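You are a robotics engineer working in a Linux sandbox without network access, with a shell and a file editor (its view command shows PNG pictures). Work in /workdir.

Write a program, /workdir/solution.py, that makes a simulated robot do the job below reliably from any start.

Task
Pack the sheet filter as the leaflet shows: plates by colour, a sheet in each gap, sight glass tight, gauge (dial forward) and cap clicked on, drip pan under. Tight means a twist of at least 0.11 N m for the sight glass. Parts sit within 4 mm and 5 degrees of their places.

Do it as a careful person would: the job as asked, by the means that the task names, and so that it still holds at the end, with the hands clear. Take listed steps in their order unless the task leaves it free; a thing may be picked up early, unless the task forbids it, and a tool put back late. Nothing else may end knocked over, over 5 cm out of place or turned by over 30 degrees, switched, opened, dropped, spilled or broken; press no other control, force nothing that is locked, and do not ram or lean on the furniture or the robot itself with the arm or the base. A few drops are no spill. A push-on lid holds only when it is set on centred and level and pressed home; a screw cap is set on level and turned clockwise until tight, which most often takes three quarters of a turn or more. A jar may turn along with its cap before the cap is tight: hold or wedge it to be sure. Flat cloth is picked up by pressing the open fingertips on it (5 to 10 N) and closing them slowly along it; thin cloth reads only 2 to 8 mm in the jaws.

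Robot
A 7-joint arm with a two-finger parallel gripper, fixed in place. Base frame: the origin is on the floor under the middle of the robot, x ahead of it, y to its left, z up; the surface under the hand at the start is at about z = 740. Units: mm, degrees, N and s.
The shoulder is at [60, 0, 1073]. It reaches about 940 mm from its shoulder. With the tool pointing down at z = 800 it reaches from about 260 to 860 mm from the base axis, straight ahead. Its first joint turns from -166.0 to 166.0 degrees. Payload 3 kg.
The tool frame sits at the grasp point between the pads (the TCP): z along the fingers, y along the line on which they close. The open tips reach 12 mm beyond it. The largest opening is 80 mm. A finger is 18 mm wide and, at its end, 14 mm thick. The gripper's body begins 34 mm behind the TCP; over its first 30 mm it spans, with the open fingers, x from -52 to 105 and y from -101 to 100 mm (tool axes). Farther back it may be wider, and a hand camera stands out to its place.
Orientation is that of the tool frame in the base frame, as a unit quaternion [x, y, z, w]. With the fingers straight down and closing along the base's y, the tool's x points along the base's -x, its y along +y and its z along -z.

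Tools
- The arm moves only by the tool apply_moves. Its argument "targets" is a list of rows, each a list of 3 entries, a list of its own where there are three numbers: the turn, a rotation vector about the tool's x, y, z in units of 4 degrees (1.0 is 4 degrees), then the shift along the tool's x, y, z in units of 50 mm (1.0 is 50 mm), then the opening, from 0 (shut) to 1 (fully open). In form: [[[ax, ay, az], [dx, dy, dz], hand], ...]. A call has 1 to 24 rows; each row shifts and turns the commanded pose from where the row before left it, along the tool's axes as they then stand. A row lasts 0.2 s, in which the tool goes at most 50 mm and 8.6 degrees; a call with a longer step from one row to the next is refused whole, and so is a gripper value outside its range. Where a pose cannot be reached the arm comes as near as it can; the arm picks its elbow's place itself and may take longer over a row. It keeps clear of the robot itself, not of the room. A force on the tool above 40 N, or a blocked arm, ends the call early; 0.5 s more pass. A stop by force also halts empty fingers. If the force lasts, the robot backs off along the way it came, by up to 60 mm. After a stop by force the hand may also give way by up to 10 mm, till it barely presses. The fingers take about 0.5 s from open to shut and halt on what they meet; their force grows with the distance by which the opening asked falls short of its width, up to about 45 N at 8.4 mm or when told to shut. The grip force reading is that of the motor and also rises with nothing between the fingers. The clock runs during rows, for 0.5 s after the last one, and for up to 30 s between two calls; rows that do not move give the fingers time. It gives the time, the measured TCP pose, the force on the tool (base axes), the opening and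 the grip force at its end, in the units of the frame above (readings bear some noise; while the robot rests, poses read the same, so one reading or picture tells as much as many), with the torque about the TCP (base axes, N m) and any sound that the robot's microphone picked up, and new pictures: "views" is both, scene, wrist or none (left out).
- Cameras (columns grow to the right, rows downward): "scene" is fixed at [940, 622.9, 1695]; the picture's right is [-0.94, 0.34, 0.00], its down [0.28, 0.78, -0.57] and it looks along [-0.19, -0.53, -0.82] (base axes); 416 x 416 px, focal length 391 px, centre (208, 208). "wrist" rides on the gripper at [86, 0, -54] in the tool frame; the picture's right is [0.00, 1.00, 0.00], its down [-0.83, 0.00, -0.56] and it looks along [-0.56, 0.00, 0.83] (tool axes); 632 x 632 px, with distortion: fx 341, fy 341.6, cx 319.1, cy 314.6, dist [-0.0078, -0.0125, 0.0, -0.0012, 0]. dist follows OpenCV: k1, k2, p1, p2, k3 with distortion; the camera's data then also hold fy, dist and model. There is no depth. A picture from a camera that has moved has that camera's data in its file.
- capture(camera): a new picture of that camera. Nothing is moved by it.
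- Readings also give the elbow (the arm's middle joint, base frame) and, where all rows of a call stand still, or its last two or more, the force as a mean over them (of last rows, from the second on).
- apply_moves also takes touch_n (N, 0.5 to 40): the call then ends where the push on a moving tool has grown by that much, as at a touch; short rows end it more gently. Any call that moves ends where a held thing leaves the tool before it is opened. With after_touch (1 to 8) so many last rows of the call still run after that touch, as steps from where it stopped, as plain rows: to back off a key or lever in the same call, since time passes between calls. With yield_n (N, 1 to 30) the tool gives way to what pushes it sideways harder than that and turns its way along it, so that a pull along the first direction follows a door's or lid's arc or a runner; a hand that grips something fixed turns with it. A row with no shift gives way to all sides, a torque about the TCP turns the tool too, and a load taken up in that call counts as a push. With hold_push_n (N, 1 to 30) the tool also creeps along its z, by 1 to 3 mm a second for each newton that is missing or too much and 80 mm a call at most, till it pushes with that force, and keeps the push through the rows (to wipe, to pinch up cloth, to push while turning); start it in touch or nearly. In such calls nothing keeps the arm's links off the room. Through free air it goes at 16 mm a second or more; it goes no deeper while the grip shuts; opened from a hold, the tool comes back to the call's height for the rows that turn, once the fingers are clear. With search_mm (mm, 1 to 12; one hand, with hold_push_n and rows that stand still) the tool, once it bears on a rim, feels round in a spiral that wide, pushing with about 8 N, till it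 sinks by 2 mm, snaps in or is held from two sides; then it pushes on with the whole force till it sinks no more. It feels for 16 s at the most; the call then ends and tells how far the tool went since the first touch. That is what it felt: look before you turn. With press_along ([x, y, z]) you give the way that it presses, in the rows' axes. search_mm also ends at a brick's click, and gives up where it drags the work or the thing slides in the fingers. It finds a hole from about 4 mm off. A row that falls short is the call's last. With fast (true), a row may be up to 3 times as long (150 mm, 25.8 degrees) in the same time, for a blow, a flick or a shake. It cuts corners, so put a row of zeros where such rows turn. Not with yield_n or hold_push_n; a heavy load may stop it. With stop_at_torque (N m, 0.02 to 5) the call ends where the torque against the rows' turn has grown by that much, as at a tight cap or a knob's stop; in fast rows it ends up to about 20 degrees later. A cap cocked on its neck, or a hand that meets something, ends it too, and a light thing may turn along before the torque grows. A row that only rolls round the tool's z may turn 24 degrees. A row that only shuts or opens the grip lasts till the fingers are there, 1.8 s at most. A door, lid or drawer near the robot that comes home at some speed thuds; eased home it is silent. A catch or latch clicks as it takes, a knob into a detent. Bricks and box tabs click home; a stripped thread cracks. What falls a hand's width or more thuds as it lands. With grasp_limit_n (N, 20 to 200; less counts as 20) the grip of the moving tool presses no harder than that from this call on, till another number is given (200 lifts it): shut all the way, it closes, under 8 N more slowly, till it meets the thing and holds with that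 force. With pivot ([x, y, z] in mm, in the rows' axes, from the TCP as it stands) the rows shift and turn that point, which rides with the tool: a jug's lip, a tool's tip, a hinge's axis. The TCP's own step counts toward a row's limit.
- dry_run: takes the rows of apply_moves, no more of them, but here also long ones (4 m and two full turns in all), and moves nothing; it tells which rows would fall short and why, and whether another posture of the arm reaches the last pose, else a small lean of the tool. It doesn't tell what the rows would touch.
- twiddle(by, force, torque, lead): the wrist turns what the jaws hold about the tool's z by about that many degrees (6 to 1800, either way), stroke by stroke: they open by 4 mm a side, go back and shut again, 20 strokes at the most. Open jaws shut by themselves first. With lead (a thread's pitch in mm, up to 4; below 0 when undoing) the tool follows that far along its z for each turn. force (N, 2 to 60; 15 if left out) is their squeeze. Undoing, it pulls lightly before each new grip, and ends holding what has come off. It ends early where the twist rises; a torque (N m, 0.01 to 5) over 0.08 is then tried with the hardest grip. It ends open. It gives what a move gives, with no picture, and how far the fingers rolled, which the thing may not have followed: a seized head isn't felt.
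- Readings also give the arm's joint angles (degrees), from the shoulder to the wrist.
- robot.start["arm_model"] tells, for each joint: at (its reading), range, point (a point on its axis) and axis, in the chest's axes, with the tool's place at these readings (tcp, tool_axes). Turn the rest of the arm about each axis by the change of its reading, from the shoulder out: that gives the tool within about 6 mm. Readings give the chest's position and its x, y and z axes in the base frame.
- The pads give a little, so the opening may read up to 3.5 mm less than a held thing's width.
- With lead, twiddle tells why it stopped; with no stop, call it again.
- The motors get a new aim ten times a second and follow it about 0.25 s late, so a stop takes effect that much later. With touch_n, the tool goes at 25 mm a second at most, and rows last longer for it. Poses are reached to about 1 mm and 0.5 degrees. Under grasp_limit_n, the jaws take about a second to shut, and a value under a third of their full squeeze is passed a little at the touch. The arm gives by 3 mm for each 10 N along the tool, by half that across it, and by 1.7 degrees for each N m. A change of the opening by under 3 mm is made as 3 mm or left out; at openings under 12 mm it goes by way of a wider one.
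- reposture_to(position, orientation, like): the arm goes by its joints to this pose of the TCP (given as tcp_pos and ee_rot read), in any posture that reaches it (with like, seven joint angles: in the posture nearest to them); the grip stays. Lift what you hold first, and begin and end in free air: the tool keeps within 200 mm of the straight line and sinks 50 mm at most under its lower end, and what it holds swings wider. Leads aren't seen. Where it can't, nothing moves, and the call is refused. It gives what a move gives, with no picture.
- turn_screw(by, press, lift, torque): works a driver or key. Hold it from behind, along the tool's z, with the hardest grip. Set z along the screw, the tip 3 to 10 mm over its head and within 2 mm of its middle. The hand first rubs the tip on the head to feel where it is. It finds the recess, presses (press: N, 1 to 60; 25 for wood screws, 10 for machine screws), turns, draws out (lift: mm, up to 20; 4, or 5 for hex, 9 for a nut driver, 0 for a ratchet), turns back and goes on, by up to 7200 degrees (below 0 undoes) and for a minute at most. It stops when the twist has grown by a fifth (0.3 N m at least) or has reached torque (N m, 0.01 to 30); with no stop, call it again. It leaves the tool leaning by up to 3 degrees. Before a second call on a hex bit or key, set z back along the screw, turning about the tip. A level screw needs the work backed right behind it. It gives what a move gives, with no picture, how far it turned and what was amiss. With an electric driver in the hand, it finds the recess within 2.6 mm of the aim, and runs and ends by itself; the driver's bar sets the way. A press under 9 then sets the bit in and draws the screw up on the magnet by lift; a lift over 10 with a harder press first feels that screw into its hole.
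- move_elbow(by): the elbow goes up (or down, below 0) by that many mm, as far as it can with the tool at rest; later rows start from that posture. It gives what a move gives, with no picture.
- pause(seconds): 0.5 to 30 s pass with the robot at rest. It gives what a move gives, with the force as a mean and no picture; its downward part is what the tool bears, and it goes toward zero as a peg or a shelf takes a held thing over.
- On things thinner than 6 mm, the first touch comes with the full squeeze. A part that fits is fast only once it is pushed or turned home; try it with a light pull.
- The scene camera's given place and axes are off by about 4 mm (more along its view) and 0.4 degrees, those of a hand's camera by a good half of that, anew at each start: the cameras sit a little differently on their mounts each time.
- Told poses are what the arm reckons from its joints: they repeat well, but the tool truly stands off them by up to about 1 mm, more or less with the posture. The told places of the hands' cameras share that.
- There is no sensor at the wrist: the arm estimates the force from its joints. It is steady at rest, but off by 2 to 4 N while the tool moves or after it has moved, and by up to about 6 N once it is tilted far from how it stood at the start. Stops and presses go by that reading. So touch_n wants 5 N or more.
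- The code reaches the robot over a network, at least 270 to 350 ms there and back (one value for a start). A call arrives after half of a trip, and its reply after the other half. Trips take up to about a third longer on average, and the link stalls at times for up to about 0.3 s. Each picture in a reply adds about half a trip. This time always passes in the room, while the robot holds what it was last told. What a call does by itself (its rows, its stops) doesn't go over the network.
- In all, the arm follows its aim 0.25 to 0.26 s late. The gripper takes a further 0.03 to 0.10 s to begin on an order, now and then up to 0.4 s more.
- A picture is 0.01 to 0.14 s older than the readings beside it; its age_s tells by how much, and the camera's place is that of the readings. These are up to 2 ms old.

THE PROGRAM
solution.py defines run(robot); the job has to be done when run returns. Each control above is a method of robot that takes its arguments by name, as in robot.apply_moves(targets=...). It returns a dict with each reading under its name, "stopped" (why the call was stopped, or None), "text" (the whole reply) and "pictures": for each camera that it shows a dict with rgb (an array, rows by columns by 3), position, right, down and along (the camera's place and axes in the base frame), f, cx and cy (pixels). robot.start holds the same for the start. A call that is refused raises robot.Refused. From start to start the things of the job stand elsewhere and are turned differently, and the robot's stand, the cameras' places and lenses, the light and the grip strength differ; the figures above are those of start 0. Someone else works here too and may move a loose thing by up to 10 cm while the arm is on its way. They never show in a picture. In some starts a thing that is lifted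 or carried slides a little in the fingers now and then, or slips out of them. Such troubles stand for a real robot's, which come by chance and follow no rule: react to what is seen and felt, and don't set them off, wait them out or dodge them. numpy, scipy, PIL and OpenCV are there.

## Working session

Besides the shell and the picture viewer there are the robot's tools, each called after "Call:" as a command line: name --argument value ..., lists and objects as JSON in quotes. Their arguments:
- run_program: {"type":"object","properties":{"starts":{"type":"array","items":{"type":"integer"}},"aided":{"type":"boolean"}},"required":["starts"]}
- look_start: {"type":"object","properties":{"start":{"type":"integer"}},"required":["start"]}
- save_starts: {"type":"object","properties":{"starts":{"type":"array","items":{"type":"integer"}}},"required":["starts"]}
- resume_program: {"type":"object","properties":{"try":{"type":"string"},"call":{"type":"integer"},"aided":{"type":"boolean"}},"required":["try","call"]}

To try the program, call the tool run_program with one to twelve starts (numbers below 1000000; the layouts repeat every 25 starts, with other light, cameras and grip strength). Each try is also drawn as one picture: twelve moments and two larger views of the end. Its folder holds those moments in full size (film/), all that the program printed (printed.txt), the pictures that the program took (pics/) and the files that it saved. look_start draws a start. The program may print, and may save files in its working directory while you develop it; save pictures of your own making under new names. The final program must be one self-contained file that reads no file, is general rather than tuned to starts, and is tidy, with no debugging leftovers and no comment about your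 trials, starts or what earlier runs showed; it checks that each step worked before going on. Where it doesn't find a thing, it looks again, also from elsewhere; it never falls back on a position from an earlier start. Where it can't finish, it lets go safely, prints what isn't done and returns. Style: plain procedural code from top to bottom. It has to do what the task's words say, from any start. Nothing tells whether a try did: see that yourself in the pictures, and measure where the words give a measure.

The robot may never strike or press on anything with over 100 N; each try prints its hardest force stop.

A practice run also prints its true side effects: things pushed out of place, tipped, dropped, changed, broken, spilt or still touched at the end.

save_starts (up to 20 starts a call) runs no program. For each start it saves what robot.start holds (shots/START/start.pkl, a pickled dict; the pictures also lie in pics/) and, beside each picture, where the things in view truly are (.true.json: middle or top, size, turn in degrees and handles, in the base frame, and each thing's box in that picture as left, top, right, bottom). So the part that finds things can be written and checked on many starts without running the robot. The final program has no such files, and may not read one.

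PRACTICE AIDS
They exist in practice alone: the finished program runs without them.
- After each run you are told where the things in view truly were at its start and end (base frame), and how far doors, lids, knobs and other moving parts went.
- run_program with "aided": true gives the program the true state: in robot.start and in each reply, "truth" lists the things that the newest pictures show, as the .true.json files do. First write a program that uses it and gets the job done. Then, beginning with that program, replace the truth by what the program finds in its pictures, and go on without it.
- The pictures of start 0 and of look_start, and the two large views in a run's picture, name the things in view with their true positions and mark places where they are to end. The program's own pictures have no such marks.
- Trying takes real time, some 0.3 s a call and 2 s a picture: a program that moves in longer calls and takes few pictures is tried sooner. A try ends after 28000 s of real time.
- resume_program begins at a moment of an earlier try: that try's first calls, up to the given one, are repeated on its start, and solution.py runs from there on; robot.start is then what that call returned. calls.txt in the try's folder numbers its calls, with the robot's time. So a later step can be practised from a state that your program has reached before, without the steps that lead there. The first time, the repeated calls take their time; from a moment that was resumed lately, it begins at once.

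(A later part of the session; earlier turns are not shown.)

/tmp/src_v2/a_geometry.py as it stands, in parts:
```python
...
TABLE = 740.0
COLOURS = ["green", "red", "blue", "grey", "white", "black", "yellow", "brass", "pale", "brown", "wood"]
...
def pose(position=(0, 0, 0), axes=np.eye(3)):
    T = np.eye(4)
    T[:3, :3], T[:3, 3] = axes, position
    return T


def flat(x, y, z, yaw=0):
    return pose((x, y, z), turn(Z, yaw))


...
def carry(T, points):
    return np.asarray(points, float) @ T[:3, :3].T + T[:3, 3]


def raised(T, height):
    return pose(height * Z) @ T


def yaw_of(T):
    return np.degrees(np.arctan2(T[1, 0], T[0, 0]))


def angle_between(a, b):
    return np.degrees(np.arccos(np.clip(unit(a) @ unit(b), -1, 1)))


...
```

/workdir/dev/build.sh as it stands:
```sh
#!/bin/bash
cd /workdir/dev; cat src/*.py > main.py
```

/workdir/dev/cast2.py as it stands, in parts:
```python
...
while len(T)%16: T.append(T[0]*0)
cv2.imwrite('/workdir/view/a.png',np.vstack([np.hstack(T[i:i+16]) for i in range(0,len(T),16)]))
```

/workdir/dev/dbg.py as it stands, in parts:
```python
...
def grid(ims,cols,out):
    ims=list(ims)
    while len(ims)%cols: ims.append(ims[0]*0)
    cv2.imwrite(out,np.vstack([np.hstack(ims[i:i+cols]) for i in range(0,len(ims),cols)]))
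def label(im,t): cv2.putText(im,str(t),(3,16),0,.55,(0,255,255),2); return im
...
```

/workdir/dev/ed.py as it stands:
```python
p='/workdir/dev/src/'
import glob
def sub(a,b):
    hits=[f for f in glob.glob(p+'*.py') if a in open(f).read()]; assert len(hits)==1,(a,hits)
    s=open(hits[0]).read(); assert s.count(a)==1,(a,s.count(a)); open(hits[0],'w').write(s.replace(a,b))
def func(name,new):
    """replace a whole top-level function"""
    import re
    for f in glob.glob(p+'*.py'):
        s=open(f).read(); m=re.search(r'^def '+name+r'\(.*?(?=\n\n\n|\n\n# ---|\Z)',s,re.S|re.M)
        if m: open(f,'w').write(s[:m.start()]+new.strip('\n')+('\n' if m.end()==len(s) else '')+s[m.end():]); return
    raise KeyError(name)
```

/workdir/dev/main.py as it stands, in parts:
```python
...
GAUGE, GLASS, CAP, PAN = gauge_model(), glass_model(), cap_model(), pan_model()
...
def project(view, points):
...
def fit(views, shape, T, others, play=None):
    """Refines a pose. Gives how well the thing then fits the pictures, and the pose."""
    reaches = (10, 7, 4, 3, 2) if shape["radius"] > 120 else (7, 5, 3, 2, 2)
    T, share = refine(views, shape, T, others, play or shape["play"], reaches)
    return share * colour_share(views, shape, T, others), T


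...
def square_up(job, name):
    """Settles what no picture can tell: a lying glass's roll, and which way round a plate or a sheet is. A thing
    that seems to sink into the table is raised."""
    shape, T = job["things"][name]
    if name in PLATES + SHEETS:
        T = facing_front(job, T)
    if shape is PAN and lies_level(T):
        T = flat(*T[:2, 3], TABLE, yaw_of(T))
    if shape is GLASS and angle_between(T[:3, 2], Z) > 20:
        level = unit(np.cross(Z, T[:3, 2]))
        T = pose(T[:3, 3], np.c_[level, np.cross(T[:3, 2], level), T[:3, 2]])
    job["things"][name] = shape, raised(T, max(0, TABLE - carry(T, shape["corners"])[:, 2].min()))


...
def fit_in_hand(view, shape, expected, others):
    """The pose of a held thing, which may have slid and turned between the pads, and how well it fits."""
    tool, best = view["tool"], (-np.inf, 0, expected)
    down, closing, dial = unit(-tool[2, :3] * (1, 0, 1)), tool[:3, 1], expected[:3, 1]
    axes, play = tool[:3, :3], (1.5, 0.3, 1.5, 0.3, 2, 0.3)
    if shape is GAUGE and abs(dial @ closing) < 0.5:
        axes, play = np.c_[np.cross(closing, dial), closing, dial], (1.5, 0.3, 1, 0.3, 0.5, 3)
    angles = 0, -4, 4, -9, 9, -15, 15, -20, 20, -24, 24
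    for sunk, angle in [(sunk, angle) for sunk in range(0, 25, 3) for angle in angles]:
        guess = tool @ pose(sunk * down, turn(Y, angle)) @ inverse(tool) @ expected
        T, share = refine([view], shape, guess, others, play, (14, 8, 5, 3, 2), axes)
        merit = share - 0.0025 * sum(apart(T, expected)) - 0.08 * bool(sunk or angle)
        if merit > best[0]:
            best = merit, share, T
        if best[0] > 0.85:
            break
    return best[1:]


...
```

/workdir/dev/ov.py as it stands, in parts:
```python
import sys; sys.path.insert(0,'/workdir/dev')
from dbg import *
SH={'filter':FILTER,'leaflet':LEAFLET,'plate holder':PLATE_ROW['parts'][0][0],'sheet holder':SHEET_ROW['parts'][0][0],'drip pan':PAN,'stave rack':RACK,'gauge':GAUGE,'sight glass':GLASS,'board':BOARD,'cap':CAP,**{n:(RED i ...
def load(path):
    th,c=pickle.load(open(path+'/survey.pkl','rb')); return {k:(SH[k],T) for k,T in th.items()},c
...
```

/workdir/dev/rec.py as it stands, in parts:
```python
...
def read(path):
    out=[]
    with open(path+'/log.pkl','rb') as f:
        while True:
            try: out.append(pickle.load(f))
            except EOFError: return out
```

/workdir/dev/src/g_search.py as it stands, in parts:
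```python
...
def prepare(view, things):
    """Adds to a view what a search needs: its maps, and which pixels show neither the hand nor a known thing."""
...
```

```bash
cd /workdir; sed -n 1,103p dev/src/g_search.py; grep -n "def make_shape" -A45 dev/src/a_geometry.py; cat > /tmp/g10.py <<'E'
import sys,glob,os,pickle; sys.path.insert(0,'/workdir/dev')
from ov import *
ims=[]
for f in sorted(glob.glob('/tmp/gg_*.pkl')):
    n=0
    for run,i,tag,views,poses,things in pickle.load(open(f,'rb')):
        if tag!='hand': continue
        view=views[-1]; view['image']=np.float32(view['image']); others=[(SH[a],T) for a,T in things.items()]
        tool=view['tool']; expected=poses[1]; closing,dial=tool[:3,1],expected[:3,1]
        if abs(dial @ closing) < 0.5: continue
        n+=1
        if n>1: continue
        prepare(view,[])
        c=np.round(project(view,carry(expected,25*Z))).astype(int)
        def cut(a): return cv2.resize(cv2.getRectSubPix(a,(90,110),tuple(map(float,c))),None,fx=1.5,fy=1.5)
        a=cut(np.uint8(np.clip(view['image'],0,255))); b=cut(np.ascontiguousarray(np.repeat(view['colours'][COLOURS.index('brass')][...,None],3,2)))
        ims.append(label(np.hstack([a,b]),run[-4:]))
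grid(ims,5,'/workdir/view/a.png')
E
python3 /tmp/g10.py
```

```text
# ---------------------------------------------------------------- searching pictures

def ramp(values, low, high):
    return np.clip((values - low) / (high - low), 0, 1)


def as_bytes(maps):
    return np.array([np.uint8(255 * values + 0.5) for values in maps])


def colour_maps(image):
    """How much each pixel looks like each colour. Hues and brightness are counted from those of the table's wood."""
    r, g, b = np.moveaxis(np.log(image + 3), 2, 0)
    wood = (np.abs(g - r + 0.35) < 0.25) & (np.abs(b - g + 0.35) < 0.27) & (r > 4.1)
    wood[len(image) * 2 // 3:] = False
    green, blue, light = [tone - (np.median(tone[wood]) if wood.mean() > 0.05 else usual)
                          for tone, usual in ((g - r, -0.28), (b - g, -0.33), (g, 4.9))]
    maps = dict(green=ramp(green, 0.26, 0.38) * ramp(blue, 0.42, 0.3),
                red=ramp(green, -0.03, -0.18) * ramp(blue - green, 0.25, 0.4),
                blue=ramp(blue, 0.36, 0.48) * ramp(green, 0.25, 0.4),
                grey=ramp(green + blue, 0.1, 0.28) * ramp(green, 0.45, 0.33) * ramp(light, -1.2, -0.7)
                * ramp(blue, -0.06, 0.04),
                yellow=ramp(green - blue, 0.15, 0.35) * ramp(light, -0.1, 0.2),
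                brass=ramp(green - blue, 0.12, 0.35),
                pale=ramp(green, -0.02, 0.07) * ramp(green - blue, 0.0, 0.1) * ramp(light, -0.4, -0.1),
                brown=ramp(green, 0.0, -0.15) * ramp(light, -0.2, -0.6))
    maps["wood"] = 1 - np.maximum.reduce([maps[c] for c in ("green", "blue", "grey", "pale")])
    maps["white"] = maps["grey"] * ramp(light, -0.45, -0.1)
    maps["black"] = (ramp(light - 0.45 * maps["grey"], -0.55, -0.9)
                     * (1 - np.maximum.reduce([maps[c] for c in ("green", "red", "blue")])))
    return as_bytes([maps[colour] for colour in COLOURS])


def edge_maps(image):
    """For twelve directions, how clearly an edge runs that way at or near each pixel."""
    dy, dx = np.gradient(image, axis=(0, 1))
    c, s = (dx * dx - dy * dy).sum(2), (2 * dx * dy).sum(2)
    square = np.hypot(c, s) + 1e-6
    strength = ramp(np.sqrt(square), 2.5, 9)
    agreement = (-(c * np.cos(t) + s * np.sin(t)) / square for t in np.arange(12) * np.pi / 6)
    return as_bytes(cv2.blur(cv2.dilate(np.float32(strength * ramp(a, 0.6, 0.93)), np.ones((3, 3))), (3, 3))
                    for a in agreement)


def prepare(view, things):
    """Adds to a view what a search needs: its maps, and which pixels show neither the hand nor a known thing."""
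    if "colours" not in view:
        view.update(colours=colour_maps(view["image"]), edges=edge_maps(view["image"]))
    free = view["free"] = np.zeros((view["size"],) * 2, np.uint8)
    free[1:-1, 1:-1] = 1
    for shape, T in [*view["blind"], *things]:
        for _, corners in shape["solids"]:
            pixels = project(view, carry(T, np.vstack(corners[:, None] + corners) / 2))
            cv2.fillConvexPoly(free, cv2.convexHull(pixels.astype(np.int32)), 0)


def read_maps(view, maps, layer, pixels, counted):
    """The mean of the maps' values at the counted pixels that are free, and the share of them that is free."""
    column, row = np.moveaxis(np.clip(pixels + 0.5, 0, view["size"] - 1).astype(int), -1, 0)
    free = counted & (view["free"][row, column] > 0)
    values = view[maps][layer, row, column] / 255
    return (values * free).sum(1) / (free.sum(1) + 0.1), free.sum(1) / (counted.sum(1) + 0.1)


def agreed(values, weights):
    """A mean over views that is high only if none of them speaks against it, and enough of them show the thing."""
    total = np.sum(weights, 0)
    mean = np.exp((np.log(np.add(values, 0.1)) * weights).sum(0) / (total + 1e-6)) - 0.1
    return mean * ramp(total / min(len(weights), 2), 0.1, 0.7)


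def rate_poses(views, shape, axes, places, rough=False):
    """How well colours and edges in the pictures agree with the thing, turned by axes, at each of the places."""
    values, weights = [], []
    picked = np.linspace(0, len(shape["spots"]) - 1, 40 if rough else 150).astype(int)
    spots, normals = shape["spots"][picked] @ axes.T, shape["normals"][picked] @ axes.T
    colours = shape["colours"][picked]
    beside = colours == COLOURS.index("wood")
    at, along, n1, n2 = [shape[key][:700] @ axes.T for key in ("at", "along", "n1", "n2")]
    for view in views:
        sight = unit(view["eye"][:3, 3] - places - axes @ shape["middle"])
        pixels, facing = project(view, places[:, None] + spots), sight @ normals.T > 0.15
        value, weight = read_maps(view, "colours", colours, pixels, facing & ~beside)
        if (colours != colours[0]).any():
            value = np.sqrt(value * read_maps(view, "colours", colours, pixels, facing & (colours == colours[0]))[0])
        if beside.any():
            bare, share = read_maps(view, "colours", colours, pixels, facing & beside)
            value *= 1 - (1 - bare) * ramp(share, 0, 0.3)
        if not rough:
            f1, f2 = sight @ n1.T, sight @ n2.T
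            shown = (f1 * f2 < 0) | (((n1 * n2).sum(1) < 0.9) & (np.minimum(f1, f2) > 0.12))
            some = np.flatnonzero(shown.mean(0) > 0.15)[:90]
            pixels = project(view, places[:, None] + at[some])
            run = project(view, places[:, None] + at[some] + along[some]) - pixels
            layer = np.round(np.arctan2(run[..., 1], run[..., 0]) * 12 / np.pi).astype(int) % 12
            value *= 0.3 + 0.7 * read_maps(view, "edges", layer, pixels, shown[:, some])[0]
        values.append(value)
        weights.append(weight ** 2)
    return agreed(values, weights)


106:def make_shape(solids, spacing=4.0, margin=0, fewest=1, underside=False):
107-    """A model from (colour, corners) of convex solids: their faces, points on their edges, and coloured spots.
108-
109-    With a margin, it also has spots of bare table that far round its foot."""
110-    dice, faces, edges, spots = np.random.default_rng(0), [], [], []
111-    for colour, corners in solids:
112-        hull = ConvexHull(corners)
113-        faces.append(np.unique(hull.equations.round(5), axis=0))
114-        for face, neighbours in enumerate(hull.neighbors):
115-            for i, other in enumerate(neighbours):
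116-                n1, n2 = hull.equations[face, :3], hull.equations[other, :3]
117-                if other > face and n1 @ n2 < 0.9999:
118-                    a, b = corners[np.delete(hull.simplices[face], i)]
119-                    count = max(fewest, int(np.linalg.norm(b - a) / spacing))
120-                    for t in (np.arange(count) + 0.5) / count:
121-                        edges.append([a + t * (b - a), unit(b - a), n1, n2])
122-        triangles = corners[hull.simplices]
123-        area = np.linalg.norm(np.cross(*(triangles[:, 1:] - triangles[:, :1]).transpose(1, 0, 2)), axis=1)
124-        for face in dice.choice(len(area), int(hull.area ** 0.4) if colour else 0, p=area / area.sum()):
125-            spots.append((colour, dice.dirichlet((1, 1, 1)) @ triangles[face], hull.equations[face, :3]))
126-    at, along, n1, n2 = dice.permutation(np.array(edges)).transpose(1, 0, 2)
127-    for k in np.flatnonzero(at[:, 2] < 0.1)[:len(spots) if margin else 0]:
128-        outward = unit((n1[k] + n2[k]) * (1, 1, 0))
129-        spots.append(("wood", at[k] + margin * outward, unit(outward + Z)))
130-    spots = [(colour, spot, normal) for colour, spot, normal in spots if (underside or spot[2] + normal[2] > 0)
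131-             and all((f[:, :3] @ (spot + 0.05 * normal) + f[:, 3]).max() > 0 for f in faces)]
132-    corners = np.vstack([corners for _, corners in solids])
133-    middle = (corners.min(0) + corners.max(0)) / 2
134-    return dict(solids=solids, faces=faces, at=at, along=along, n1=n1, n2=n2, corners=corners, middle=middle,
135-                radius=np.linalg.norm(corners - middle, axis=1).max(), doubts=[], sag=0,
136-                colours=np.array([COLOURS.index(spot[0]) for spot in spots], int),
137-                spots=np.array([spot[1] for spot in spots]), normals=np.array([spot[2] for spot in spots]))
```

View /workdir/view/a.png

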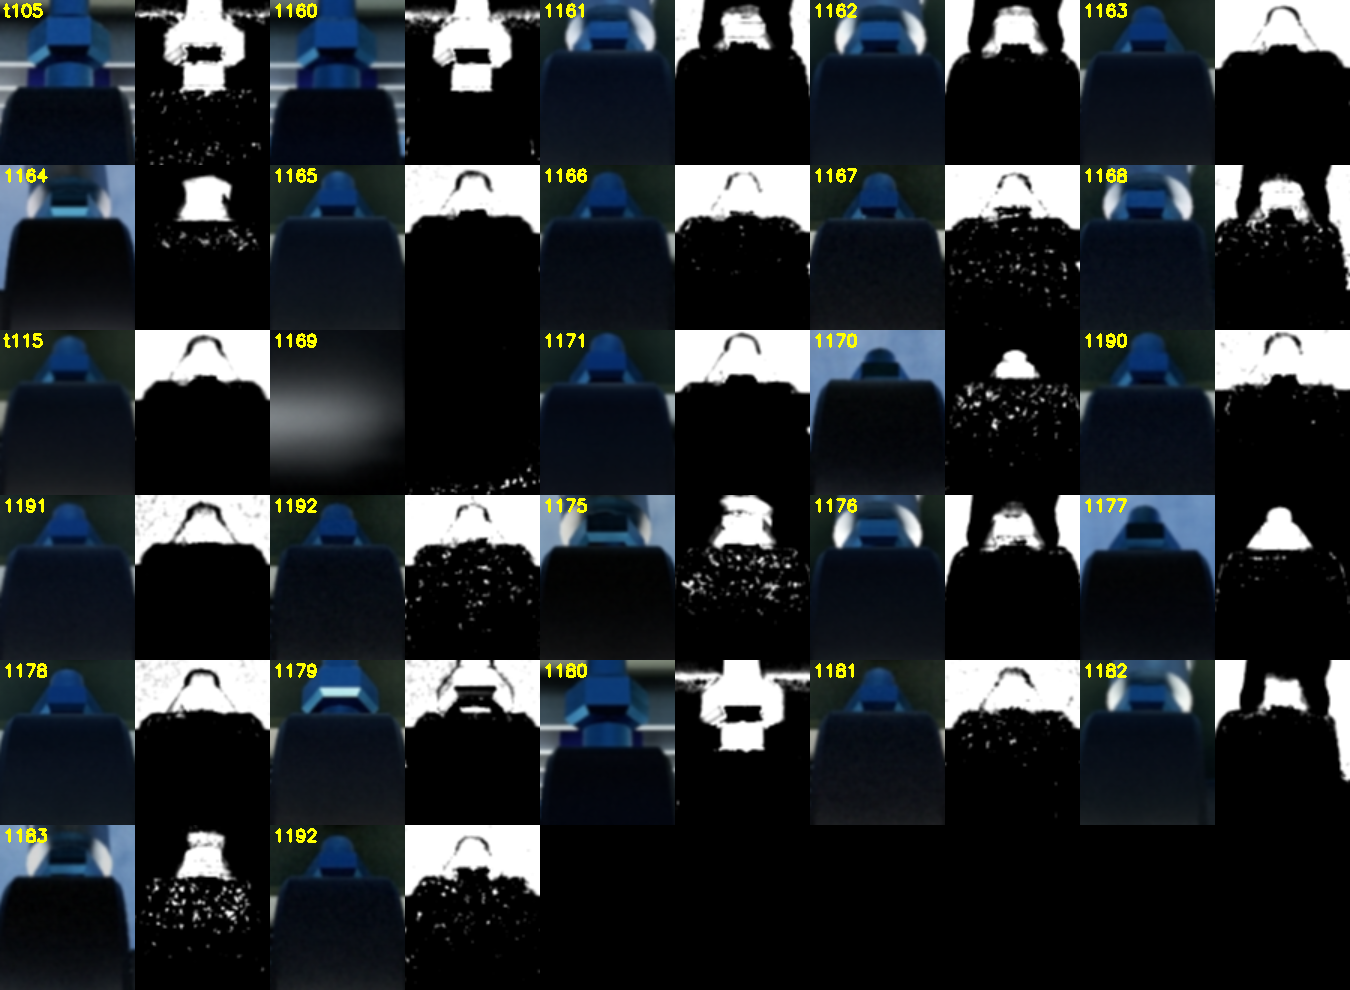

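```bash
cd /workdir; python3 - <<'E'
import glob,re,numpy as np
n=0
for f in sorted(glob.glob('runs/0[3-6]*/log.txt')):
    L=open(f).read().split('\n')
    first=True
    for i,l in enumerate(L):
        m=re.match(r'in hand gauge ([\d.]+) \[(.*?)\] \[(.*?)\]',l)
        if m:
            n+=1
            a=np.array(m[2].split(),float); b=np.array(m[3].split(),float)
            if np.abs(a).max()>2.5 or np.abs(b).max()>4:
                took=[x for x in L[:i] if x.startswith('took gauge')][-1]
                nxt=[x for x in L[i:i+25] if re.match('touches|no snap|TROUBLE|off|set down',x)][:3]
                print(f[5:-8],l[14:],took[11:],nxt)
print(n)
E
for f in runs/0[4-6]*/log.txt; do grep -m1 "^confirm2 gauge" $f | sed 's/.*\[\(.*\)\] yaw/\1 yaw/' | awk -v f=$f '{ if ($NF>1.5 || $3>15 || $3<10) print f, $0}'; done | head -40
```

```text
031_start82 0.31 [ 0.3 -1.3 -0.6] [-6.7 -0.   2.5] lean 20 drop 0 o64 ['touches at 3.4', 'off 0.3 0.2']
037_start1048 0.57 [-0.1 -0.8  0.1] [-0.1  0.3  4.4] lean 90 drop 0 o64 ['set down left 2.3 over 0.6']
046_start1051 0.61 [-0.2  0.6  0. ] [ 0.  -0.   4.5] lean 90 drop 0 o64 ['set down left 2.9 over 1.3']
046_start1057 0.42 [ 0.7 -0.7  0.5] [-4.3 -0.1  1.6] lean 20 drop 0 o64 ['touches at 3.2', 'off 0.1 0.6']
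047_start1061 0.39 [0.1 0.3 2.7] [-0.1 -0.4 -0.5] lean 100 drop 0 o64 ['set down left 0.0 over 0.3']
047_start1061 0.64 [ 1.3  0.1 -0.3] [ 0.3 -4.1 -0.4] lean 50 drop 0 o64 ['touches at 2.1', 'off 1.7 0.9']
052_start1105 0.53 [ 0.7  0.1 -0.1] [-0.   4.8 -0. ] lean 15 drop 0 o46 ['touches at 3.6', 'off 0.9 0.7']
052_start1147 0.53 [-0.2  1.  -0.1] [ 5.5 -0.2 -1. ] lean 10 drop 0 o64 ['touches at 3.3']
060_start1170 0.81 [ 1.3  0.4 -0.4] [-0.  -6.3  0.1] lean 0 drop 0 o46 ['touches at 3.5', 'off 0.4 0.3']
061_start1179 0.85 [0.8 0.6 0.3] [  0.3 -20.4   0.1] lean 0 drop 0 o46 ['touches at 3.0', 'off 14.5 0.3', 'off 15.5 0.5']
061_start1179 0.81 [ 0.4  0.  -0.2] [ -0.  -16.5   0.1] lean 0 drop 0 o46 ['touches at 2.6', 'no snap at -9.2', 'touches at 2.9']
061_start1179 0.82 [1.  0.5 0.2] [  0.2 -20.5   0.1] lean 0 drop 0 o46 ['touches at 2.5', 'no snap at -9.1', 'touches at 2.2']
061_start1179 0.84 [0.3 0.5 0.2] [  0.3 -19.9   0.1] lean 0 drop 0 o46 ['touches at 3.3', 'no snap at -9.7', 'touches at 2.9']
061_start1179 0.67 [ 0.2 -0.  -0.2] [ 0.  -7.3 -0. ] lean 0 drop 0 o46 ['touches at 2.9', 'no snap at -8.7', 'touches at 2.8']
061_start1182 0.47 [ 0.5 -0.7  0.2] [-4.2 -0.2  1.5] lean 20 drop 0 o64 ['touches at 8.5']
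196
runs/046_start1034/log.txt 356.2 -79.2  12.5 yaw 73.1 tilt 90.9
runs/046_start1051/log.txt  426.6 -147.3    9.8 yaw -21.1 tilt 88.9
runs/046_start1052/log.txt 276.9 -53.3  12.4 yaw -18.9 tilt 3.1
runs/046_start1059/log.txt 356.1 -79.2  12.7 yaw 73.0 tilt 91.4
runs/047_start1061/log.txt 332.2 -50.4  18.  yaw -30.1 tilt 92.4
runs/047_start1064/log.txt  401.8 -204.8   18.8 yaw -173.2 tilt 89.9
runs/047_start1068/log.txt 405.  -71.3  19.  yaw 39.4 tilt 89.5
runs/047_start1069/log.txt 253.8  99.3  20.4 yaw 121.9 tilt 84.9
runs/047_start1070/log.txt 406.8 -56.1  12.4 yaw 17.8 tilt 4.0
runs/047_start1073/log.txt  310.2 -155.8   14.  yaw 173.5 tilt 86.3
runs/047_start1084/log.txt 356.5 -79.   11.4 yaw 73.0 tilt 90.8
runs/048_start1084/log.txt -115.8    1.4  120.3 yaw 7.1 tilt 3.6
runs/049_start1101/log.txt  426.7 -147.5   10.8 yaw -21.3 tilt 89.4
runs/049_start1109/log.txt 356.3 -79.   11.9 yaw 73.1 tilt 91.2
runs/050_start1089/log.txt  402.4 -205.1   18.9 yaw -173.1 tilt 89.8
runs/050_start1098/log.txt  310.6 -155.9   13.7 yaw 173.4 tilt 86.1
runs/050_start1126/log.txt  426.9 -147.6    9.8 yaw -20.8 tilt 89.0
runs/050_start1134/log.txt 356.7 -79.5  12.  yaw 72.7 tilt 91.8
runs/051_start1086/log.txt 332.7 -50.   18.9 yaw -30.0 tilt 92.4
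runs/051_start1093/log.txt 404.4 -71.9  17.9 yaw -140.6 tilt 88.6
runs/051_start1094/log.txt 253.6  99.4  20.8 yaw 120.3 tilt 85.4
runs/052_start1105/log.txt  380.7 -106.4   12.8 yaw -4.7 tilt 8.1
runs/052_start1111/log.txt 332.3 -49.8  18.8 yaw -30.0 tilt 92.5
runs/052_start1114/log.txt  402.4 -204.8   19.1 yaw -173.1 tilt 90.0
runs/052_start1147/log.txt 399.9 -68.8  12.7 yaw -0.6 tilt 6.0
runs/057_start1161/log.txt 332.5 -49.9  19.  yaw -29.7 tilt 92.6
runs/057_start1164/log.txt  402.2 -204.9   19.2 yaw -173.2 tilt 90.1
runs/057_start1168/log.txt 405.3 -70.9  19.2 yaw -140.4 tilt 89.6
runs/059_start1169/log.txt 254.2  99.   20.2 yaw 119.4 tilt 85.4
runs/060_start1170/log.txt 407.3 -56.1  12.2 yaw 18.0 tilt 4.9
runs/061_start1176/log.txt  426.9 -147.3    9.4 yaw -21.0 tilt 88.8
runs/061_start1177/log.txt 281.7 -55.3  12.5 yaw -18.7 tilt 2.4
runs/061_start1179/log.txt 374.2 -59.   14.3 yaw -4.0 tilt 10.9
```

```bash
cd /workdir; cat > /tmp/e1.py <<'E'
import sys; sys.path.insert(0,'/workdir/dev')
from ed import *
sub('''    """Settles what no picture can tell: a lying glass's roll, and which way round a plate or a sheet is. A thing
    that seems to sink into the table is raised."""''',
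'''    """Settles what pictures tell badly: a lying glass's roll, the lean of a gauge that stands in the board's post,
    and which way round a plate or a sheet is. A thing that seems to sink into the table is raised."""''')
sub('''    if shape is GLASS and angle_between(T[:3, 2], Z) > 20:
        level''','''    if shape is GAUGE and angle_between(T[:3, 2], Z) < 25 and T[2, 3] < TABLE + 25:
        T = flat(*carry(T, 52 * Z), yaw_of(T)) @ pose(-52 * Z)
    if shape is GLASS and angle_between(T[:3, 2], Z) > 20:
        level''')
sub('''    """The pose of a held thing, which may have slid and turned between the pads, and how well it fits."""''',
'''    """The pose of a held thing, which may have slid and turned between the pads, and how well it fits.

    The gauge is tried at small angles only: with its stem hidden behind the dial, it would always seem to fit."""''')
sub('''    angles = 0, -4, 4, -9, 9, -15, 15, -20, 20, -24, 24
''','''    angles = (0, -4, 4, -9, 9) + (() if shape is GAUGE else (-15, 15, -20, 20, -24, 24))
''')
E
python3 /tmp/e1.py; sh dev/build.sh; grep -n "def flat" -A4 dev/src/a_geometry.py; grep -n "def yaw_of" -A4 dev/src/a_geometry.py; cp dev/devsol.py solution.py; cat dev/devsol.py
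```

```text
54:def flat(x, y, z, yaw=0):
55-    return pose((x, y, z), turn(Z, yaw))
56-
57-
58-def inverse(T):
70:def yaw_of(T):
71-    return np.degrees(np.arctan2(T[1, 0], T[0, 0]))
72-
73-
74-def angle_between(a, b):
import sys; sys.path.insert(0,'/workdir/dev')
from wrap import *
def run(robot): go(robot,seed=False)
```

Call:
run_program --starts '[1179,1205,1222,1220,1202,1194,1198,1199,1215,1213]'

```text
start 1179: the program ran to its end; ended at 800 s after 355 calls; force stops 0; side effects: none; picture: runs/062_start1179/film.png
truly, at the start (base frame, mm): inlet plate middle [460.0, -162.0, 813.0], turned 107.0 degrees; outlet plate middle [431.0, -66.0, 813.0], turned 107.0 degrees; inlet plate middle [446.0, -114.0, 813.0], turned 107.0 degrees; outlet plate middle [417.0, -18.0, 813.0], turned 107.0 degrees; filter sheet middle [771.0, -141.0, 810.0], turned 96.0 degrees; filter sheet middle [767.0, -104.0, 810.0], turned 96.0 degrees; filter sheet middle [763.0, -66.0, 810.0], turned 96.0 degrees; filter sheet middle [759.0, -28.0, 810.0], turned 96.0 degrees; filter sheet middle [754.0, 10.0, 810.0], turned 96.0 degrees; drip pan middle [618.0, 364.0, 755.0], turned 65.0 degrees; pressure gauge middle [647.0, 499.0, 790.0], turned 86.0 degrees; sight glass middle [570.0, 505.0, 787.0], turned 86.0 degrees; vent cap middle [490.0, 527.0, 757.0], turned 29.0 degrees; leaflet middle [353.0, 332.0, 873.0], turned 89.0 degrees; oak stave middle [552.0, 631.0, 800.0], turned 90.0 degrees
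truly, at the end (base frame, mm): inlet plate middle [589.0, 97.0, 843.0], turned 90.0 degrees; outlet plate middle [590.0, 122.0, 843.0], turned 90.0 degrees; inlet plate middle [588.0, 149.0, 843.0], turned 90.0 degrees; outlet plate middle [590.0, 174.0, 843.0], turned 90.0 degrees; filter sheet middle [589.0, 187.0, 840.0], turned 90.0 degrees; filter sheet middle [589.0, 161.0, 840.0], turned 90.0 degrees; filter sheet middle [590.0, 136.0, 840.0], turned 90.0 degrees; filter sheet middle [589.0, 110.0, 840.0], turned 90.0 degrees; filter sheet middle [589.0, 83.0, 840.0], turned 90.0 degrees; drip pan middle [609.0, 136.0, 755.0], turned 90.0 degrees; pressure gauge middle [588.0, 21.0, 895.0], turned 90.0 degrees; sight glass middle [590.0, 249.0, 891.0], turned 125.0 degrees; vent cap middle [590.0, 249.0, 928.0], turned -22.0 degrees; leaflet middle [353.0, 332.0, 873.0], turned 89.0 degrees
The filter is packed.
894 s 277 MB

start 1205: the program ran to its end; ended at 850 s after 359 calls; force stops 0; side effects: none; picture: runs/062_start1205/film.png
truly, at the start (base frame, mm): inlet plate middle [216.0, -402.0, 813.0], turned 36.0 degrees; outlet plate middle [296.0, -343.0, 813.0], turned 36.0 degrees; inlet plate middle [256.0, -372.0, 813.0], turned 36.0 degrees; outlet plate middle [337.0, -313.0, 813.0], turned 36.0 degrees; filter sheet middle [479.0, -596.0, 810.0], turned 55.0 degrees; filter sheet middle [501.0, -564.0, 810.0], turned 55.0 degrees; filter sheet middle [523.0, -533.0, 810.0], turned 55.0 degrees; filter sheet middle [544.0, -502.0, 810.0], turned 55.0 degrees; filter sheet middle [566.0, -471.0, 810.0], turned 55.0 degrees; drip pan middle [754.0, -224.0, 755.0], turned 18.0 degrees; pressure gauge middle [885.0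, -96.0, 790.0], turned 40.0 degrees; sight glass middle [836.0, -37.0, 787.0], turned 40.0 degrees; vent cap middle [790.0, 16.0, 757.0], turned 40.0 degrees; plate holder middle [276.0, -358.0, 753.0], turned 36.0 degrees
truly, at the end (base frame, mm): inlet plate middle [520.0, -312.0, 843.0], turned 45.0 degrees; outlet plate middle [538.0, -295.0, 843.0], turned 45.0 degrees; inlet plate middle [557.0, -276.0, 843.0], turned 45.0 degrees; outlet plate middle [575.0, -257.0, 843.0], turned 45.0 degrees; filter sheet middle [512.0, -323.0, 840.0], turned 45.0 degrees; filter sheet middle [530.0, -304.0, 840.0], turned 45.0 degrees; filter sheet middle [549.0, -287.0, 840.0], turned 45.0 degrees; filter sheet middle [566.0, -268.0, 840.0], turned 45.0 degrees; filter sheet middle [585.0, -249.0, 840.0], turned 45.0 degrees; drip pan middle [561.0, -299.0, 755.0], turned 45.0 degrees; pressure gauge middle [466.0, -366.0, 895.0], turned 45.0 degrees; sight glass middle [629.0, -206.0, 891.0], turned -12.0 degrees; vent cap middle [629.0, -206.0, 928.0], turned 73.0 degrees; plate holder middle [276.0, -358.0, 753.0], turned 36.0 degrees
The filter is packed.
915 s 272 MB

start 1222: the program ran to its end; ended at 1278 s after 558 calls; force stops 0; side effects: none; picture: runs/062_start1222/film.png
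truly, at the start (base frame, mm): inlet plate middle [256.0, -552.0, 813.0], turned 43.0 degrees; outlet plate middle [329.0, -483.0, 813.0], turned 43.0 degrees; inlet plate middle [292.0, -517.0, 813.0], turned 43.0 degrees; outlet plate middle [365.0, -449.0, 813.0], turned 43.0 degrees; filter sheet middle [312.0, -700.0, 810.0], turned 35.0 degrees; filter sheet middle [343.0, -678.0, 810.0], turned 35.0 degrees; filter sheet middle [374.0, -656.0, 810.0], turned 35.0 degrees; filter sheet middle [405.0, -634.0, 810.0], turned 35.0 degrees; filter sheet middle [436.0, -612.0, 810.0], turned 35.0 degrees; drip pan middle [743.0, -368.0, 755.0], turned 35.0 degrees; pressure gauge middle [874.0, -196.0, 790.0], turned 44.0 degrees; sight glass middle [816.0, -157.0, 764.0], turned 30.0 degrees; vent cap middle [771.0, -91.0, 757.0], turned 44.0 degrees; plate holder middle [311.0, -500.0, 753.0], turned 43.0 degrees; leaflet middle [545.0, -104.0, 873.0], turned 44.0 degrees
truly, at the end (base frame, mm): inlet plate middle [521.0, -455.0, 843.0], turned 45.0 degrees; outlet plate middle [538.0, -437.0, 843.0], turned 45.0 degrees; inlet plate middle [558.0, -418.0, 843.0], turned 45.0 degrees; outlet plate middle [575.0, -400.0, 843.0], turned 45.0 degrees; filter sheet middle [584.0, -392.0, 840.0], turned 45.0 degrees; filter sheet middle [566.0, -408.0, 840.0], turned 45.0 degrees; filter sheet middle [548.0, -428.0, 840.0], turned 45.0 degrees; filter sheet middle [529.0, -447.0, 840.0], turned 45.0 degrees; filter sheet middle [511.0, -465.0, 840.0], turned 45.0 degrees; drip pan middle [562.0, -440.0, 755.0], turned 44.0 degrees; pressure gauge middle [466.0, -507.0, 895.0], turned 45.0 degrees; sight glass middle [629.0, -347.0, 891.0], turned 100.0 degrees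; vent cap middle [629.0, -347.0, 928.0], turned 20.0 degrees; plate holder middle [311.0, -500.0, 753.0], turned 43.0 degrees
The filter is packed.
1188 s 270 MB

start 1220: the program ran to its end; ended at 115 s after 46 calls; force stops 0; side effects: none; picture: runs/062_start1220/film.png
truly, at the start (base frame, mm): inlet plate middle [796.0, 316.0, 813.0], turned -106.0 degrees; outlet plate middle [769.0, 219.0, 813.0], turned -106.0 degrees; inlet plate middle [783.0, 267.0, 813.0], turned -106.0 degrees; outlet plate middle [755.0, 171.0, 813.0], turned -106.0 degrees; filter sheet middle [492.0, 266.0, 810.0], turned -105.0 degrees; filter sheet middle [482.0, 229.0, 810.0], turned -105.0 degrees; filter sheet middle [472.0, 192.0, 810.0], turned -105.0 degrees; filter sheet middle [462.0, 156.0, 810.0], turned -105.0 degrees; filter sheet middle [452.0, 119.0, 810.0], turned -105.0 degrees; drip pan middle [600.0, -219.0, 755.0], turned -94.0 degrees; pressure gauge middle [604.0, -438.0, 790.0], turned -72.0 degrees; sight glass middle [678.0, -414.0, 787.0], turned -72.0 degrees; vent cap middle [758.0, -375.0, 757.0], turned -4.0 degrees; sheet holder middle [472.0, 192.0, 757.0], turned -105.0 degrees
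truly, at the end (base frame, mm): inlet plate middle [796.0, 316.0, 813.0], turned -106.0 degrees; outlet plate middle [769.0, 219.0, 813.0], turned -106.0 degrees; inlet plate middle [783.0, 267.0, 813.0], turned -106.0 degrees; outlet plate middle [755.0, 171.0, 813.0], turned -106.0 degrees; filter sheet middle [492.0, 266.0, 810.0], turned -105.0 degrees; filter sheet middle [482.0, 229.0, 810.0], turned -105.0 degrees; filter sheet middle [472.0, 192.0, 810.0], turned -105.0 degrees; filter sheet middle [462.0, 156.0, 810.0], turned -105.0 degrees; filter sheet middle [452.0, 119.0, 810.0], turned -105.0 degrees; drip pan middle [600.0, -219.0, 755.0], turned -94.0 degrees; pressure gauge middle [604.0, -438.0, 790.0], turned -72.0 degrees; sight glass middle [678.0, -414.0, 787.0], turned -72.0 degrees; vent cap middle [758.0, -375.0, 757.0], turned -4.0 degrees; sheet holder middle [472.0, 192.0, 757.0], turned -105.0 degrees
Stopped: the filter is not to be seen. Not done: first red plate, second red plate, first blue plate, second blue plate, sheet 1, sheet 2, sheet 3, sheet 4, sheet 5, gauge, sight glass, cap, drip pan.
174 s 443 MB

start 1202: the program ran to its end; ended at 1003 s after 423 calls; force stops 0; side effects: none; picture: runs/062_start1202/film.png
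truly, at the start (base frame, mm): inlet plate middle [793.0, 357.0, 813.0], turned -90.0 degrees; outlet plate middle [793.0, 257.0, 813.0], turned -90.0 degrees; inlet plate middle [793.0, 307.0, 813.0], turned -90.0 degrees; outlet plate middle [794.0, 207.0, 813.0], turned -90.0 degrees; filter sheet middle [496.0, 280.0, 810.0], turned -98.0 degrees; filter sheet middle [491.0, 242.0, 810.0], turned -98.0 degrees; filter sheet middle [486.0, 204.0, 810.0], turned -98.0 degrees; filter sheet middle [481.0, 167.0, 810.0], turned -98.0 degrees; filter sheet middle [476.0, 129.0, 810.0], turned -98.0 degrees; drip pan middle [636.0, -99.0, 755.0], turned -95.0 degrees; pressure gauge middle [607.0, -214.0, 790.0], turned -108.0 degrees; sight glass middle [701.0, -240.0, 764.0], turned -13.0 degrees; vent cap middle [747.0, -261.0, 757.0], turned -108.0 degrees; sheet holder middle [486.0, 204.0, 757.0], turned -98.0 degrees
truly, at the end (base frame, mm): inlet plate middle [660.0, 103.0, 843.0], turned -90.0 degrees; outlet plate middle [659.0, 78.0, 843.0], turned -90.0 degrees; inlet plate middle [661.0, 52.0, 843.0], turned -90.0 degrees; outlet plate middle [660.0, 27.0, 843.0], turned -90.0 degrees; filter sheet middle [660.0, 14.0, 840.0], turned -90.0 degrees; filter sheet middle [661.0, 39.0, 840.0], turned -90.0 degrees; filter sheet middle [660.0, 66.0, 840.0], turned -90.0 degrees; filter sheet middle [660.0, 91.0, 840.0], turned -90.0 degrees; filter sheet middle [661.0, 118.0, 840.0], turned -90.0 degrees; drip pan middle [642.0, 65.0, 755.0], turned -90.0 degrees; pressure gauge middle [662.0, 179.0, 895.0], turned -90.0 degrees; sight glass middle [660.0, -49.0, 891.0], turned -89.0 degrees; vent cap middle [660.0, -49.0, 928.0], turned -139.0 degrees
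The filter is packed.
1078 s 277 MB

start 1194: the program ran to its end; ended at 1420 s after 664 calls; force stops 0; side effects: none; picture: runs/062_start1194/film.png
truly, at the start (base frame, mm): inlet plate middle [499.0, -110.0, 813.0], turned 96.0 degrees; outlet plate middle [488.0, -11.0, 813.0], turned 96.0 degrees; inlet plate middle [493.0, -60.0, 813.0], turned 96.0 degrees; outlet plate middle [482.0, 39.0, 813.0], turned 96.0 degrees; filter sheet middle [641.0, -249.0, 810.0], turned 56.0 degrees; filter sheet middle [662.0, -218.0, 810.0], turned 56.0 degrees; filter sheet middle [683.0, -186.0, 810.0], turned 56.0 degrees; filter sheet middle [704.0, -155.0, 810.0], turned 56.0 degrees; filter sheet middle [726.0, -123.0, 810.0], turned 56.0 degrees; drip pan middle [754.0, 329.0, 755.0], turned 88.0 degrees; pressure gauge middle [622.0, 409.0, 764.0], turned -148.0 degrees; sight glass middle [720.0, 517.0, 787.0], turned 63.0 degrees; vent cap middle [658.0, 549.0, 757.0], turned 63.0 degrees; plate holder middle [491.0, -35.0, 753.0], turned 96.0 degrees
truly, at the end (base frame, mm): inlet plate middle [689.0, 97.0, 843.0], turned 90.0 degrees; outlet plate middle [690.0, 122.0, 843.0], turned 90.0 degrees; inlet plate middle [689.0, 149.0, 843.0], turned 90.0 degrees; outlet plate middle [688.0, 174.0, 843.0], turned 90.0 degrees; filter sheet middle [685.0, 188.0, 892.0], turned 90.0 degrees; filter sheet middle [690.0, 161.0, 840.0], turned 90.0 degrees; filter sheet middle [690.0, 135.0, 840.0], turned 90.0 degrees; filter sheet middle [690.0, 109.0, 840.0], turned 90.0 degrees; filter sheet middle [691.0, 83.0, 840.0], turned 90.0 degrees; drip pan middle [754.0, 329.0, 755.0], turned 88.0 degrees; pressure gauge middle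 [622.0, 409.0, 764.0], turned -147.0 degrees; sight glass middle [720.0, 517.0, 787.0], turned 63.0 degrees; vent cap middle [658.0, 549.0, 757.0], turned 63.0 degrees
Stopped: the sheet 5 is not where it was. Not done: sheet 5, gauge, sight glass, cap, drip pan.
1273 s 288 MB

start 1198: the program ran to its end; ended at 908 s after 379 calls; force stops 0; side effects: none; picture: runs/062_start1198/film.png
truly, at the start (base frame, mm): inlet plate middle [848.0, 201.0, 813.0], turned -102.0 degrees; outlet plate middle [827.0, 104.0, 813.0], turned -102.0 degrees; inlet plate middle [838.0, 153.0, 813.0], turned -102.0 degrees; outlet plate middle [816.0, 55.0, 813.0], turned -102.0 degrees; filter sheet middle [559.0, 153.0, 810.0], turned -72.0 degrees; filter sheet middle [571.0, 116.0, 810.0], turned -72.0 degrees; filter sheet middle [583.0, 80.0, 810.0], turned -72.0 degrees; filter sheet middle [595.0, 44.0, 810.0], turned -72.0 degrees; filter sheet middle [607.0, 8.0, 810.0], turned -72.0 degrees; drip pan middle [545.0, -319.0, 755.0], turned -75.0 degrees; pressure gauge middle [544.0, -449.0, 756.0], turned 83.0 degrees; sight glass middle [615.0, -481.0, 787.0], turned -81.0 degrees; vent cap middle [684.0, -469.0, 757.0], turned -81.0 degrees; sheet holder middle [583.0, 80.0, 757.0], turned -72.0 degrees
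truly, at the end (base frame, mm): inlet plate middle [660.0, -97.0, 843.0], turned -90.0 degrees; outlet plate middle [660.0, -121.0, 843.0], turned -90.0 degrees; inlet plate middle [660.0, -149.0, 843.0], turned -90.0 degrees; outlet plate middle [660.0, -173.0, 843.0], turned -90.0 degrees; filter sheet middle [661.0, -186.0, 840.0], turned -90.0 degrees; filter sheet middle [661.0, -161.0, 840.0], turned -90.0 degrees; filter sheet middle [660.0, -134.0, 840.0], turned -90.0 degrees; filter sheet middle [661.0, -109.0, 840.0], turned -90.0 degrees; filter sheet middle [660.0, -82.0, 840.0], turned -90.0 degrees; drip pan middle [640.0, -134.0, 755.0], turned -90.0 degrees; pressure gauge middle [662.0, -21.0, 895.0], turned -90.0 degrees; sight glass middle [660.0, -249.0, 891.0], turned 50.0 degrees; vent cap middle [660.0, -249.0, 928.0], turned -35.0 degrees; sheet holder middle [583.0, 80.0, 757.0], turned -72.0 degrees
The filter is packed.
1033 s 266 MB

start 1199: the program ran to its end; ended at 925 s after 400 calls; force stops 0; side effects: none; picture: runs/062_start1199/film.png
truly, at the start (base frame, mm): inlet plate middle [450.0, -124.0, 813.0], turned 114.0 degrees; outlet plate middle [409.0, -33.0, 813.0], turned 114.0 degrees; inlet plate middle [430.0, -79.0, 813.0], turned 114.0 degrees; outlet plate middle [389.0, 13.0, 813.0], turned 114.0 degrees; filter sheet middle [644.0, -106.0, 810.0], turned 107.0 degrees; filter sheet middle [633.0, -69.0, 810.0], turned 107.0 degrees; filter sheet middle [622.0, -33.0, 810.0], turned 107.0 degrees; filter sheet middle [611.0, 3.0, 810.0], turned 107.0 degrees; filter sheet middle [600.0, 40.0, 810.0], turned 107.0 degrees; drip pan middle [622.0, 471.0, 755.0], turned 98.0 degrees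; pressure gauge middle [682.0, 593.0, 790.0], turned 79.0 degrees; sight glass middle [594.0, 599.0, 764.0], turned 110.0 degrees; vent cap middle [538.0, 622.0, 757.0], turned 79.0 degrees; leaflet middle [341.0, 509.0, 873.0], turned 89.0 degrees
truly, at the end (base frame, mm): inlet plate middle [540.0, 197.0, 843.0], turned 90.0 degrees; outlet plate middle [540.0, 222.0, 843.0], turned 90.0 degrees; inlet plate middle [539.0, 249.0, 843.0], turned 90.0 degrees; outlet plate middle [540.0, 274.0, 843.0], turned 90.0 degrees; filter sheet middle [540.0, 184.0, 840.0], turned 90.0 degrees; filter sheet middle [540.0, 210.0, 840.0], turned 90.0 degrees; filter sheet middle [540.0, 235.0, 840.0], turned 90.0 degrees; filter sheet middle [541.0, 262.0, 840.0], turned 90.0 degrees; filter sheet middle [541.0, 287.0, 840.0], turned 90.0 degrees; drip pan middle [559.0, 235.0, 755.0], turned 90.0 degrees; pressure gauge middle [538.0, 121.0, 895.0], turned 91.0 degrees; sight glass middle [540.0, 349.0, 891.0], turned -64.0 degrees; vent cap middle [540.0, 349.0, 928.0], turned -13.0 degrees; leaflet middle [341.0, 509.0, 873.0], turned 89.0 degrees
The filter is packed.
1015 s 270 MB

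start 1215: the program ran to its end; ended at 830 s after 357 calls; force stops 0; side effects: none; picture: runs/062_start1215/film.png
truly, at the start (base frame, mm): inlet plate middle [512.0, -281.0, 813.0], turned 68.0 degrees; outlet plate middle [549.0, -188.0, 813.0], turned 68.0 degrees; inlet plate middle [531.0, -235.0, 813.0], turned 68.0 degrees; outlet plate middle [568.0, -142.0, 813.0], turned 68.0 degrees; filter sheet middle [756.0, -219.0, 810.0], turned 62.0 degrees; filter sheet middle [773.0, -185.0, 810.0], turned 62.0 degrees; filter sheet middle [791.0, -152.0, 810.0], turned 62.0 degrees; filter sheet middle [809.0, -118.0, 810.0], turned 62.0 degrees; filter sheet middle [826.0, -84.0, 810.0], turned 62.0 degrees; drip pan middle [678.0, 262.0, 755.0], turned 87.0 degrees; pressure gauge middle [706.0, 371.0, 790.0], turned 82.0 degrees; sight glass middle [630.0, 382.0, 787.0], turned 82.0 degrees; vent cap middle [560.0, 393.0, 757.0], turned 82.0 degrees; leaflet middle [405.0, 230.0, 873.0], turned 92.0 degrees
truly, at the end (base frame, mm): inlet plate middle [639.0, -3.0, 843.0], turned 90.0 degrees; outlet plate middle [641.0, 22.0, 843.0], turned 90.0 degrees; inlet plate middle [641.0, 48.0, 843.0], turned 90.0 degrees; outlet plate middle [640.0, 74.0, 843.0], turned 90.0 degrees; filter sheet middle [640.0, 87.0, 840.0], turned 90.0 degrees; filter sheet middle [640.0, 61.0, 840.0], turned 90.0 degrees; filter sheet middle [640.0, 35.0, 840.0], turned 90.0 degrees; filter sheet middle [641.0, 9.0, 840.0], turned 90.0 degrees; filter sheet middle [639.0, -17.0, 840.0], turned 90.0 degrees; drip pan middle [659.0, 35.0, 755.0], turned 90.0 degrees; pressure gauge middle [638.0, -79.0, 895.0], turned 90.0 degrees; sight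 glass middle [640.0, 149.0, 891.0], turned -142.0 degrees; vent cap middle [640.0, 149.0, 928.0], turned 43.0 degrees; leaflet middle [405.0, 230.0, 873.0], turned 92.0 degrees
The filter is packed.
866 s 271 MB

start 1213: the program ran to its end; ended at 944 s after 410 calls; force stops 0; side effects: none; picture: runs/062_start1213/film.png
truly, at the start (base frame, mm): inlet plate middle [418.0, -135.0, 813.0], turned 92.0 degrees; outlet plate middle [414.0, -35.0, 813.0], turned 92.0 degrees; inlet plate middle [416.0, -85.0, 813.0], turned 92.0 degrees; outlet plate middle [412.0, 15.0, 813.0], turned 92.0 degrees; filter sheet middle [673.0, -37.0, 810.0], turned 95.0 degrees; filter sheet middle [670.0, 1.0, 810.0], turned 95.0 degrees; filter sheet middle [667.0, 39.0, 810.0], turned 95.0 degrees; filter sheet middle [664.0, 77.0, 810.0], turned 95.0 degrees; filter sheet middle [661.0, 115.0, 810.0], turned 95.0 degrees; drip pan middle [612.0, 413.0, 755.0], turned 73.0 degrees; pressure gauge middle [606.0, 570.0, 790.0], turned 80.0 degrees; sight glass middle [551.0, 594.0, 764.0], turned -51.0 degrees; vent cap middle [477.0, 609.0, 757.0], turned -135.0 degrees; plate holder middle [415.0, -60.0, 753.0], turned 92.0 degrees
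truly, at the end (base frame, mm): inlet plate middle [540.0, 196.0, 843.0], turned 90.0 degrees; outlet plate middle [539.0, 222.0, 843.0], turned 90.0 degrees; inlet plate middle [541.0, 249.0, 843.0], turned 90.0 degrees; outlet plate middle [539.0, 274.0, 843.0], turned 90.0 degrees; filter sheet middle [539.0, 287.0, 840.0], turned 90.0 degrees; filter sheet middle [541.0, 261.0, 840.0], turned 90.0 degrees; filter sheet middle [540.0, 234.0, 840.0], turned 90.0 degrees; filter sheet middle [539.0, 209.0, 840.0], turned 90.0 degrees; filter sheet middle [540.0, 183.0, 840.0], turned 90.0 degrees; drip pan middle [558.0, 235.0, 755.0], turned 90.0 degrees; pressure gauge middle [538.0, 121.0, 895.0], turned 90.0 degrees; sight glass middle [540.0, 349.0, 891.0], turned 150.0 degrees; vent cap middle [540.0, 349.0, 928.0], turned 172.0 degrees
The filter is packed.
1026 s 270 MB
```

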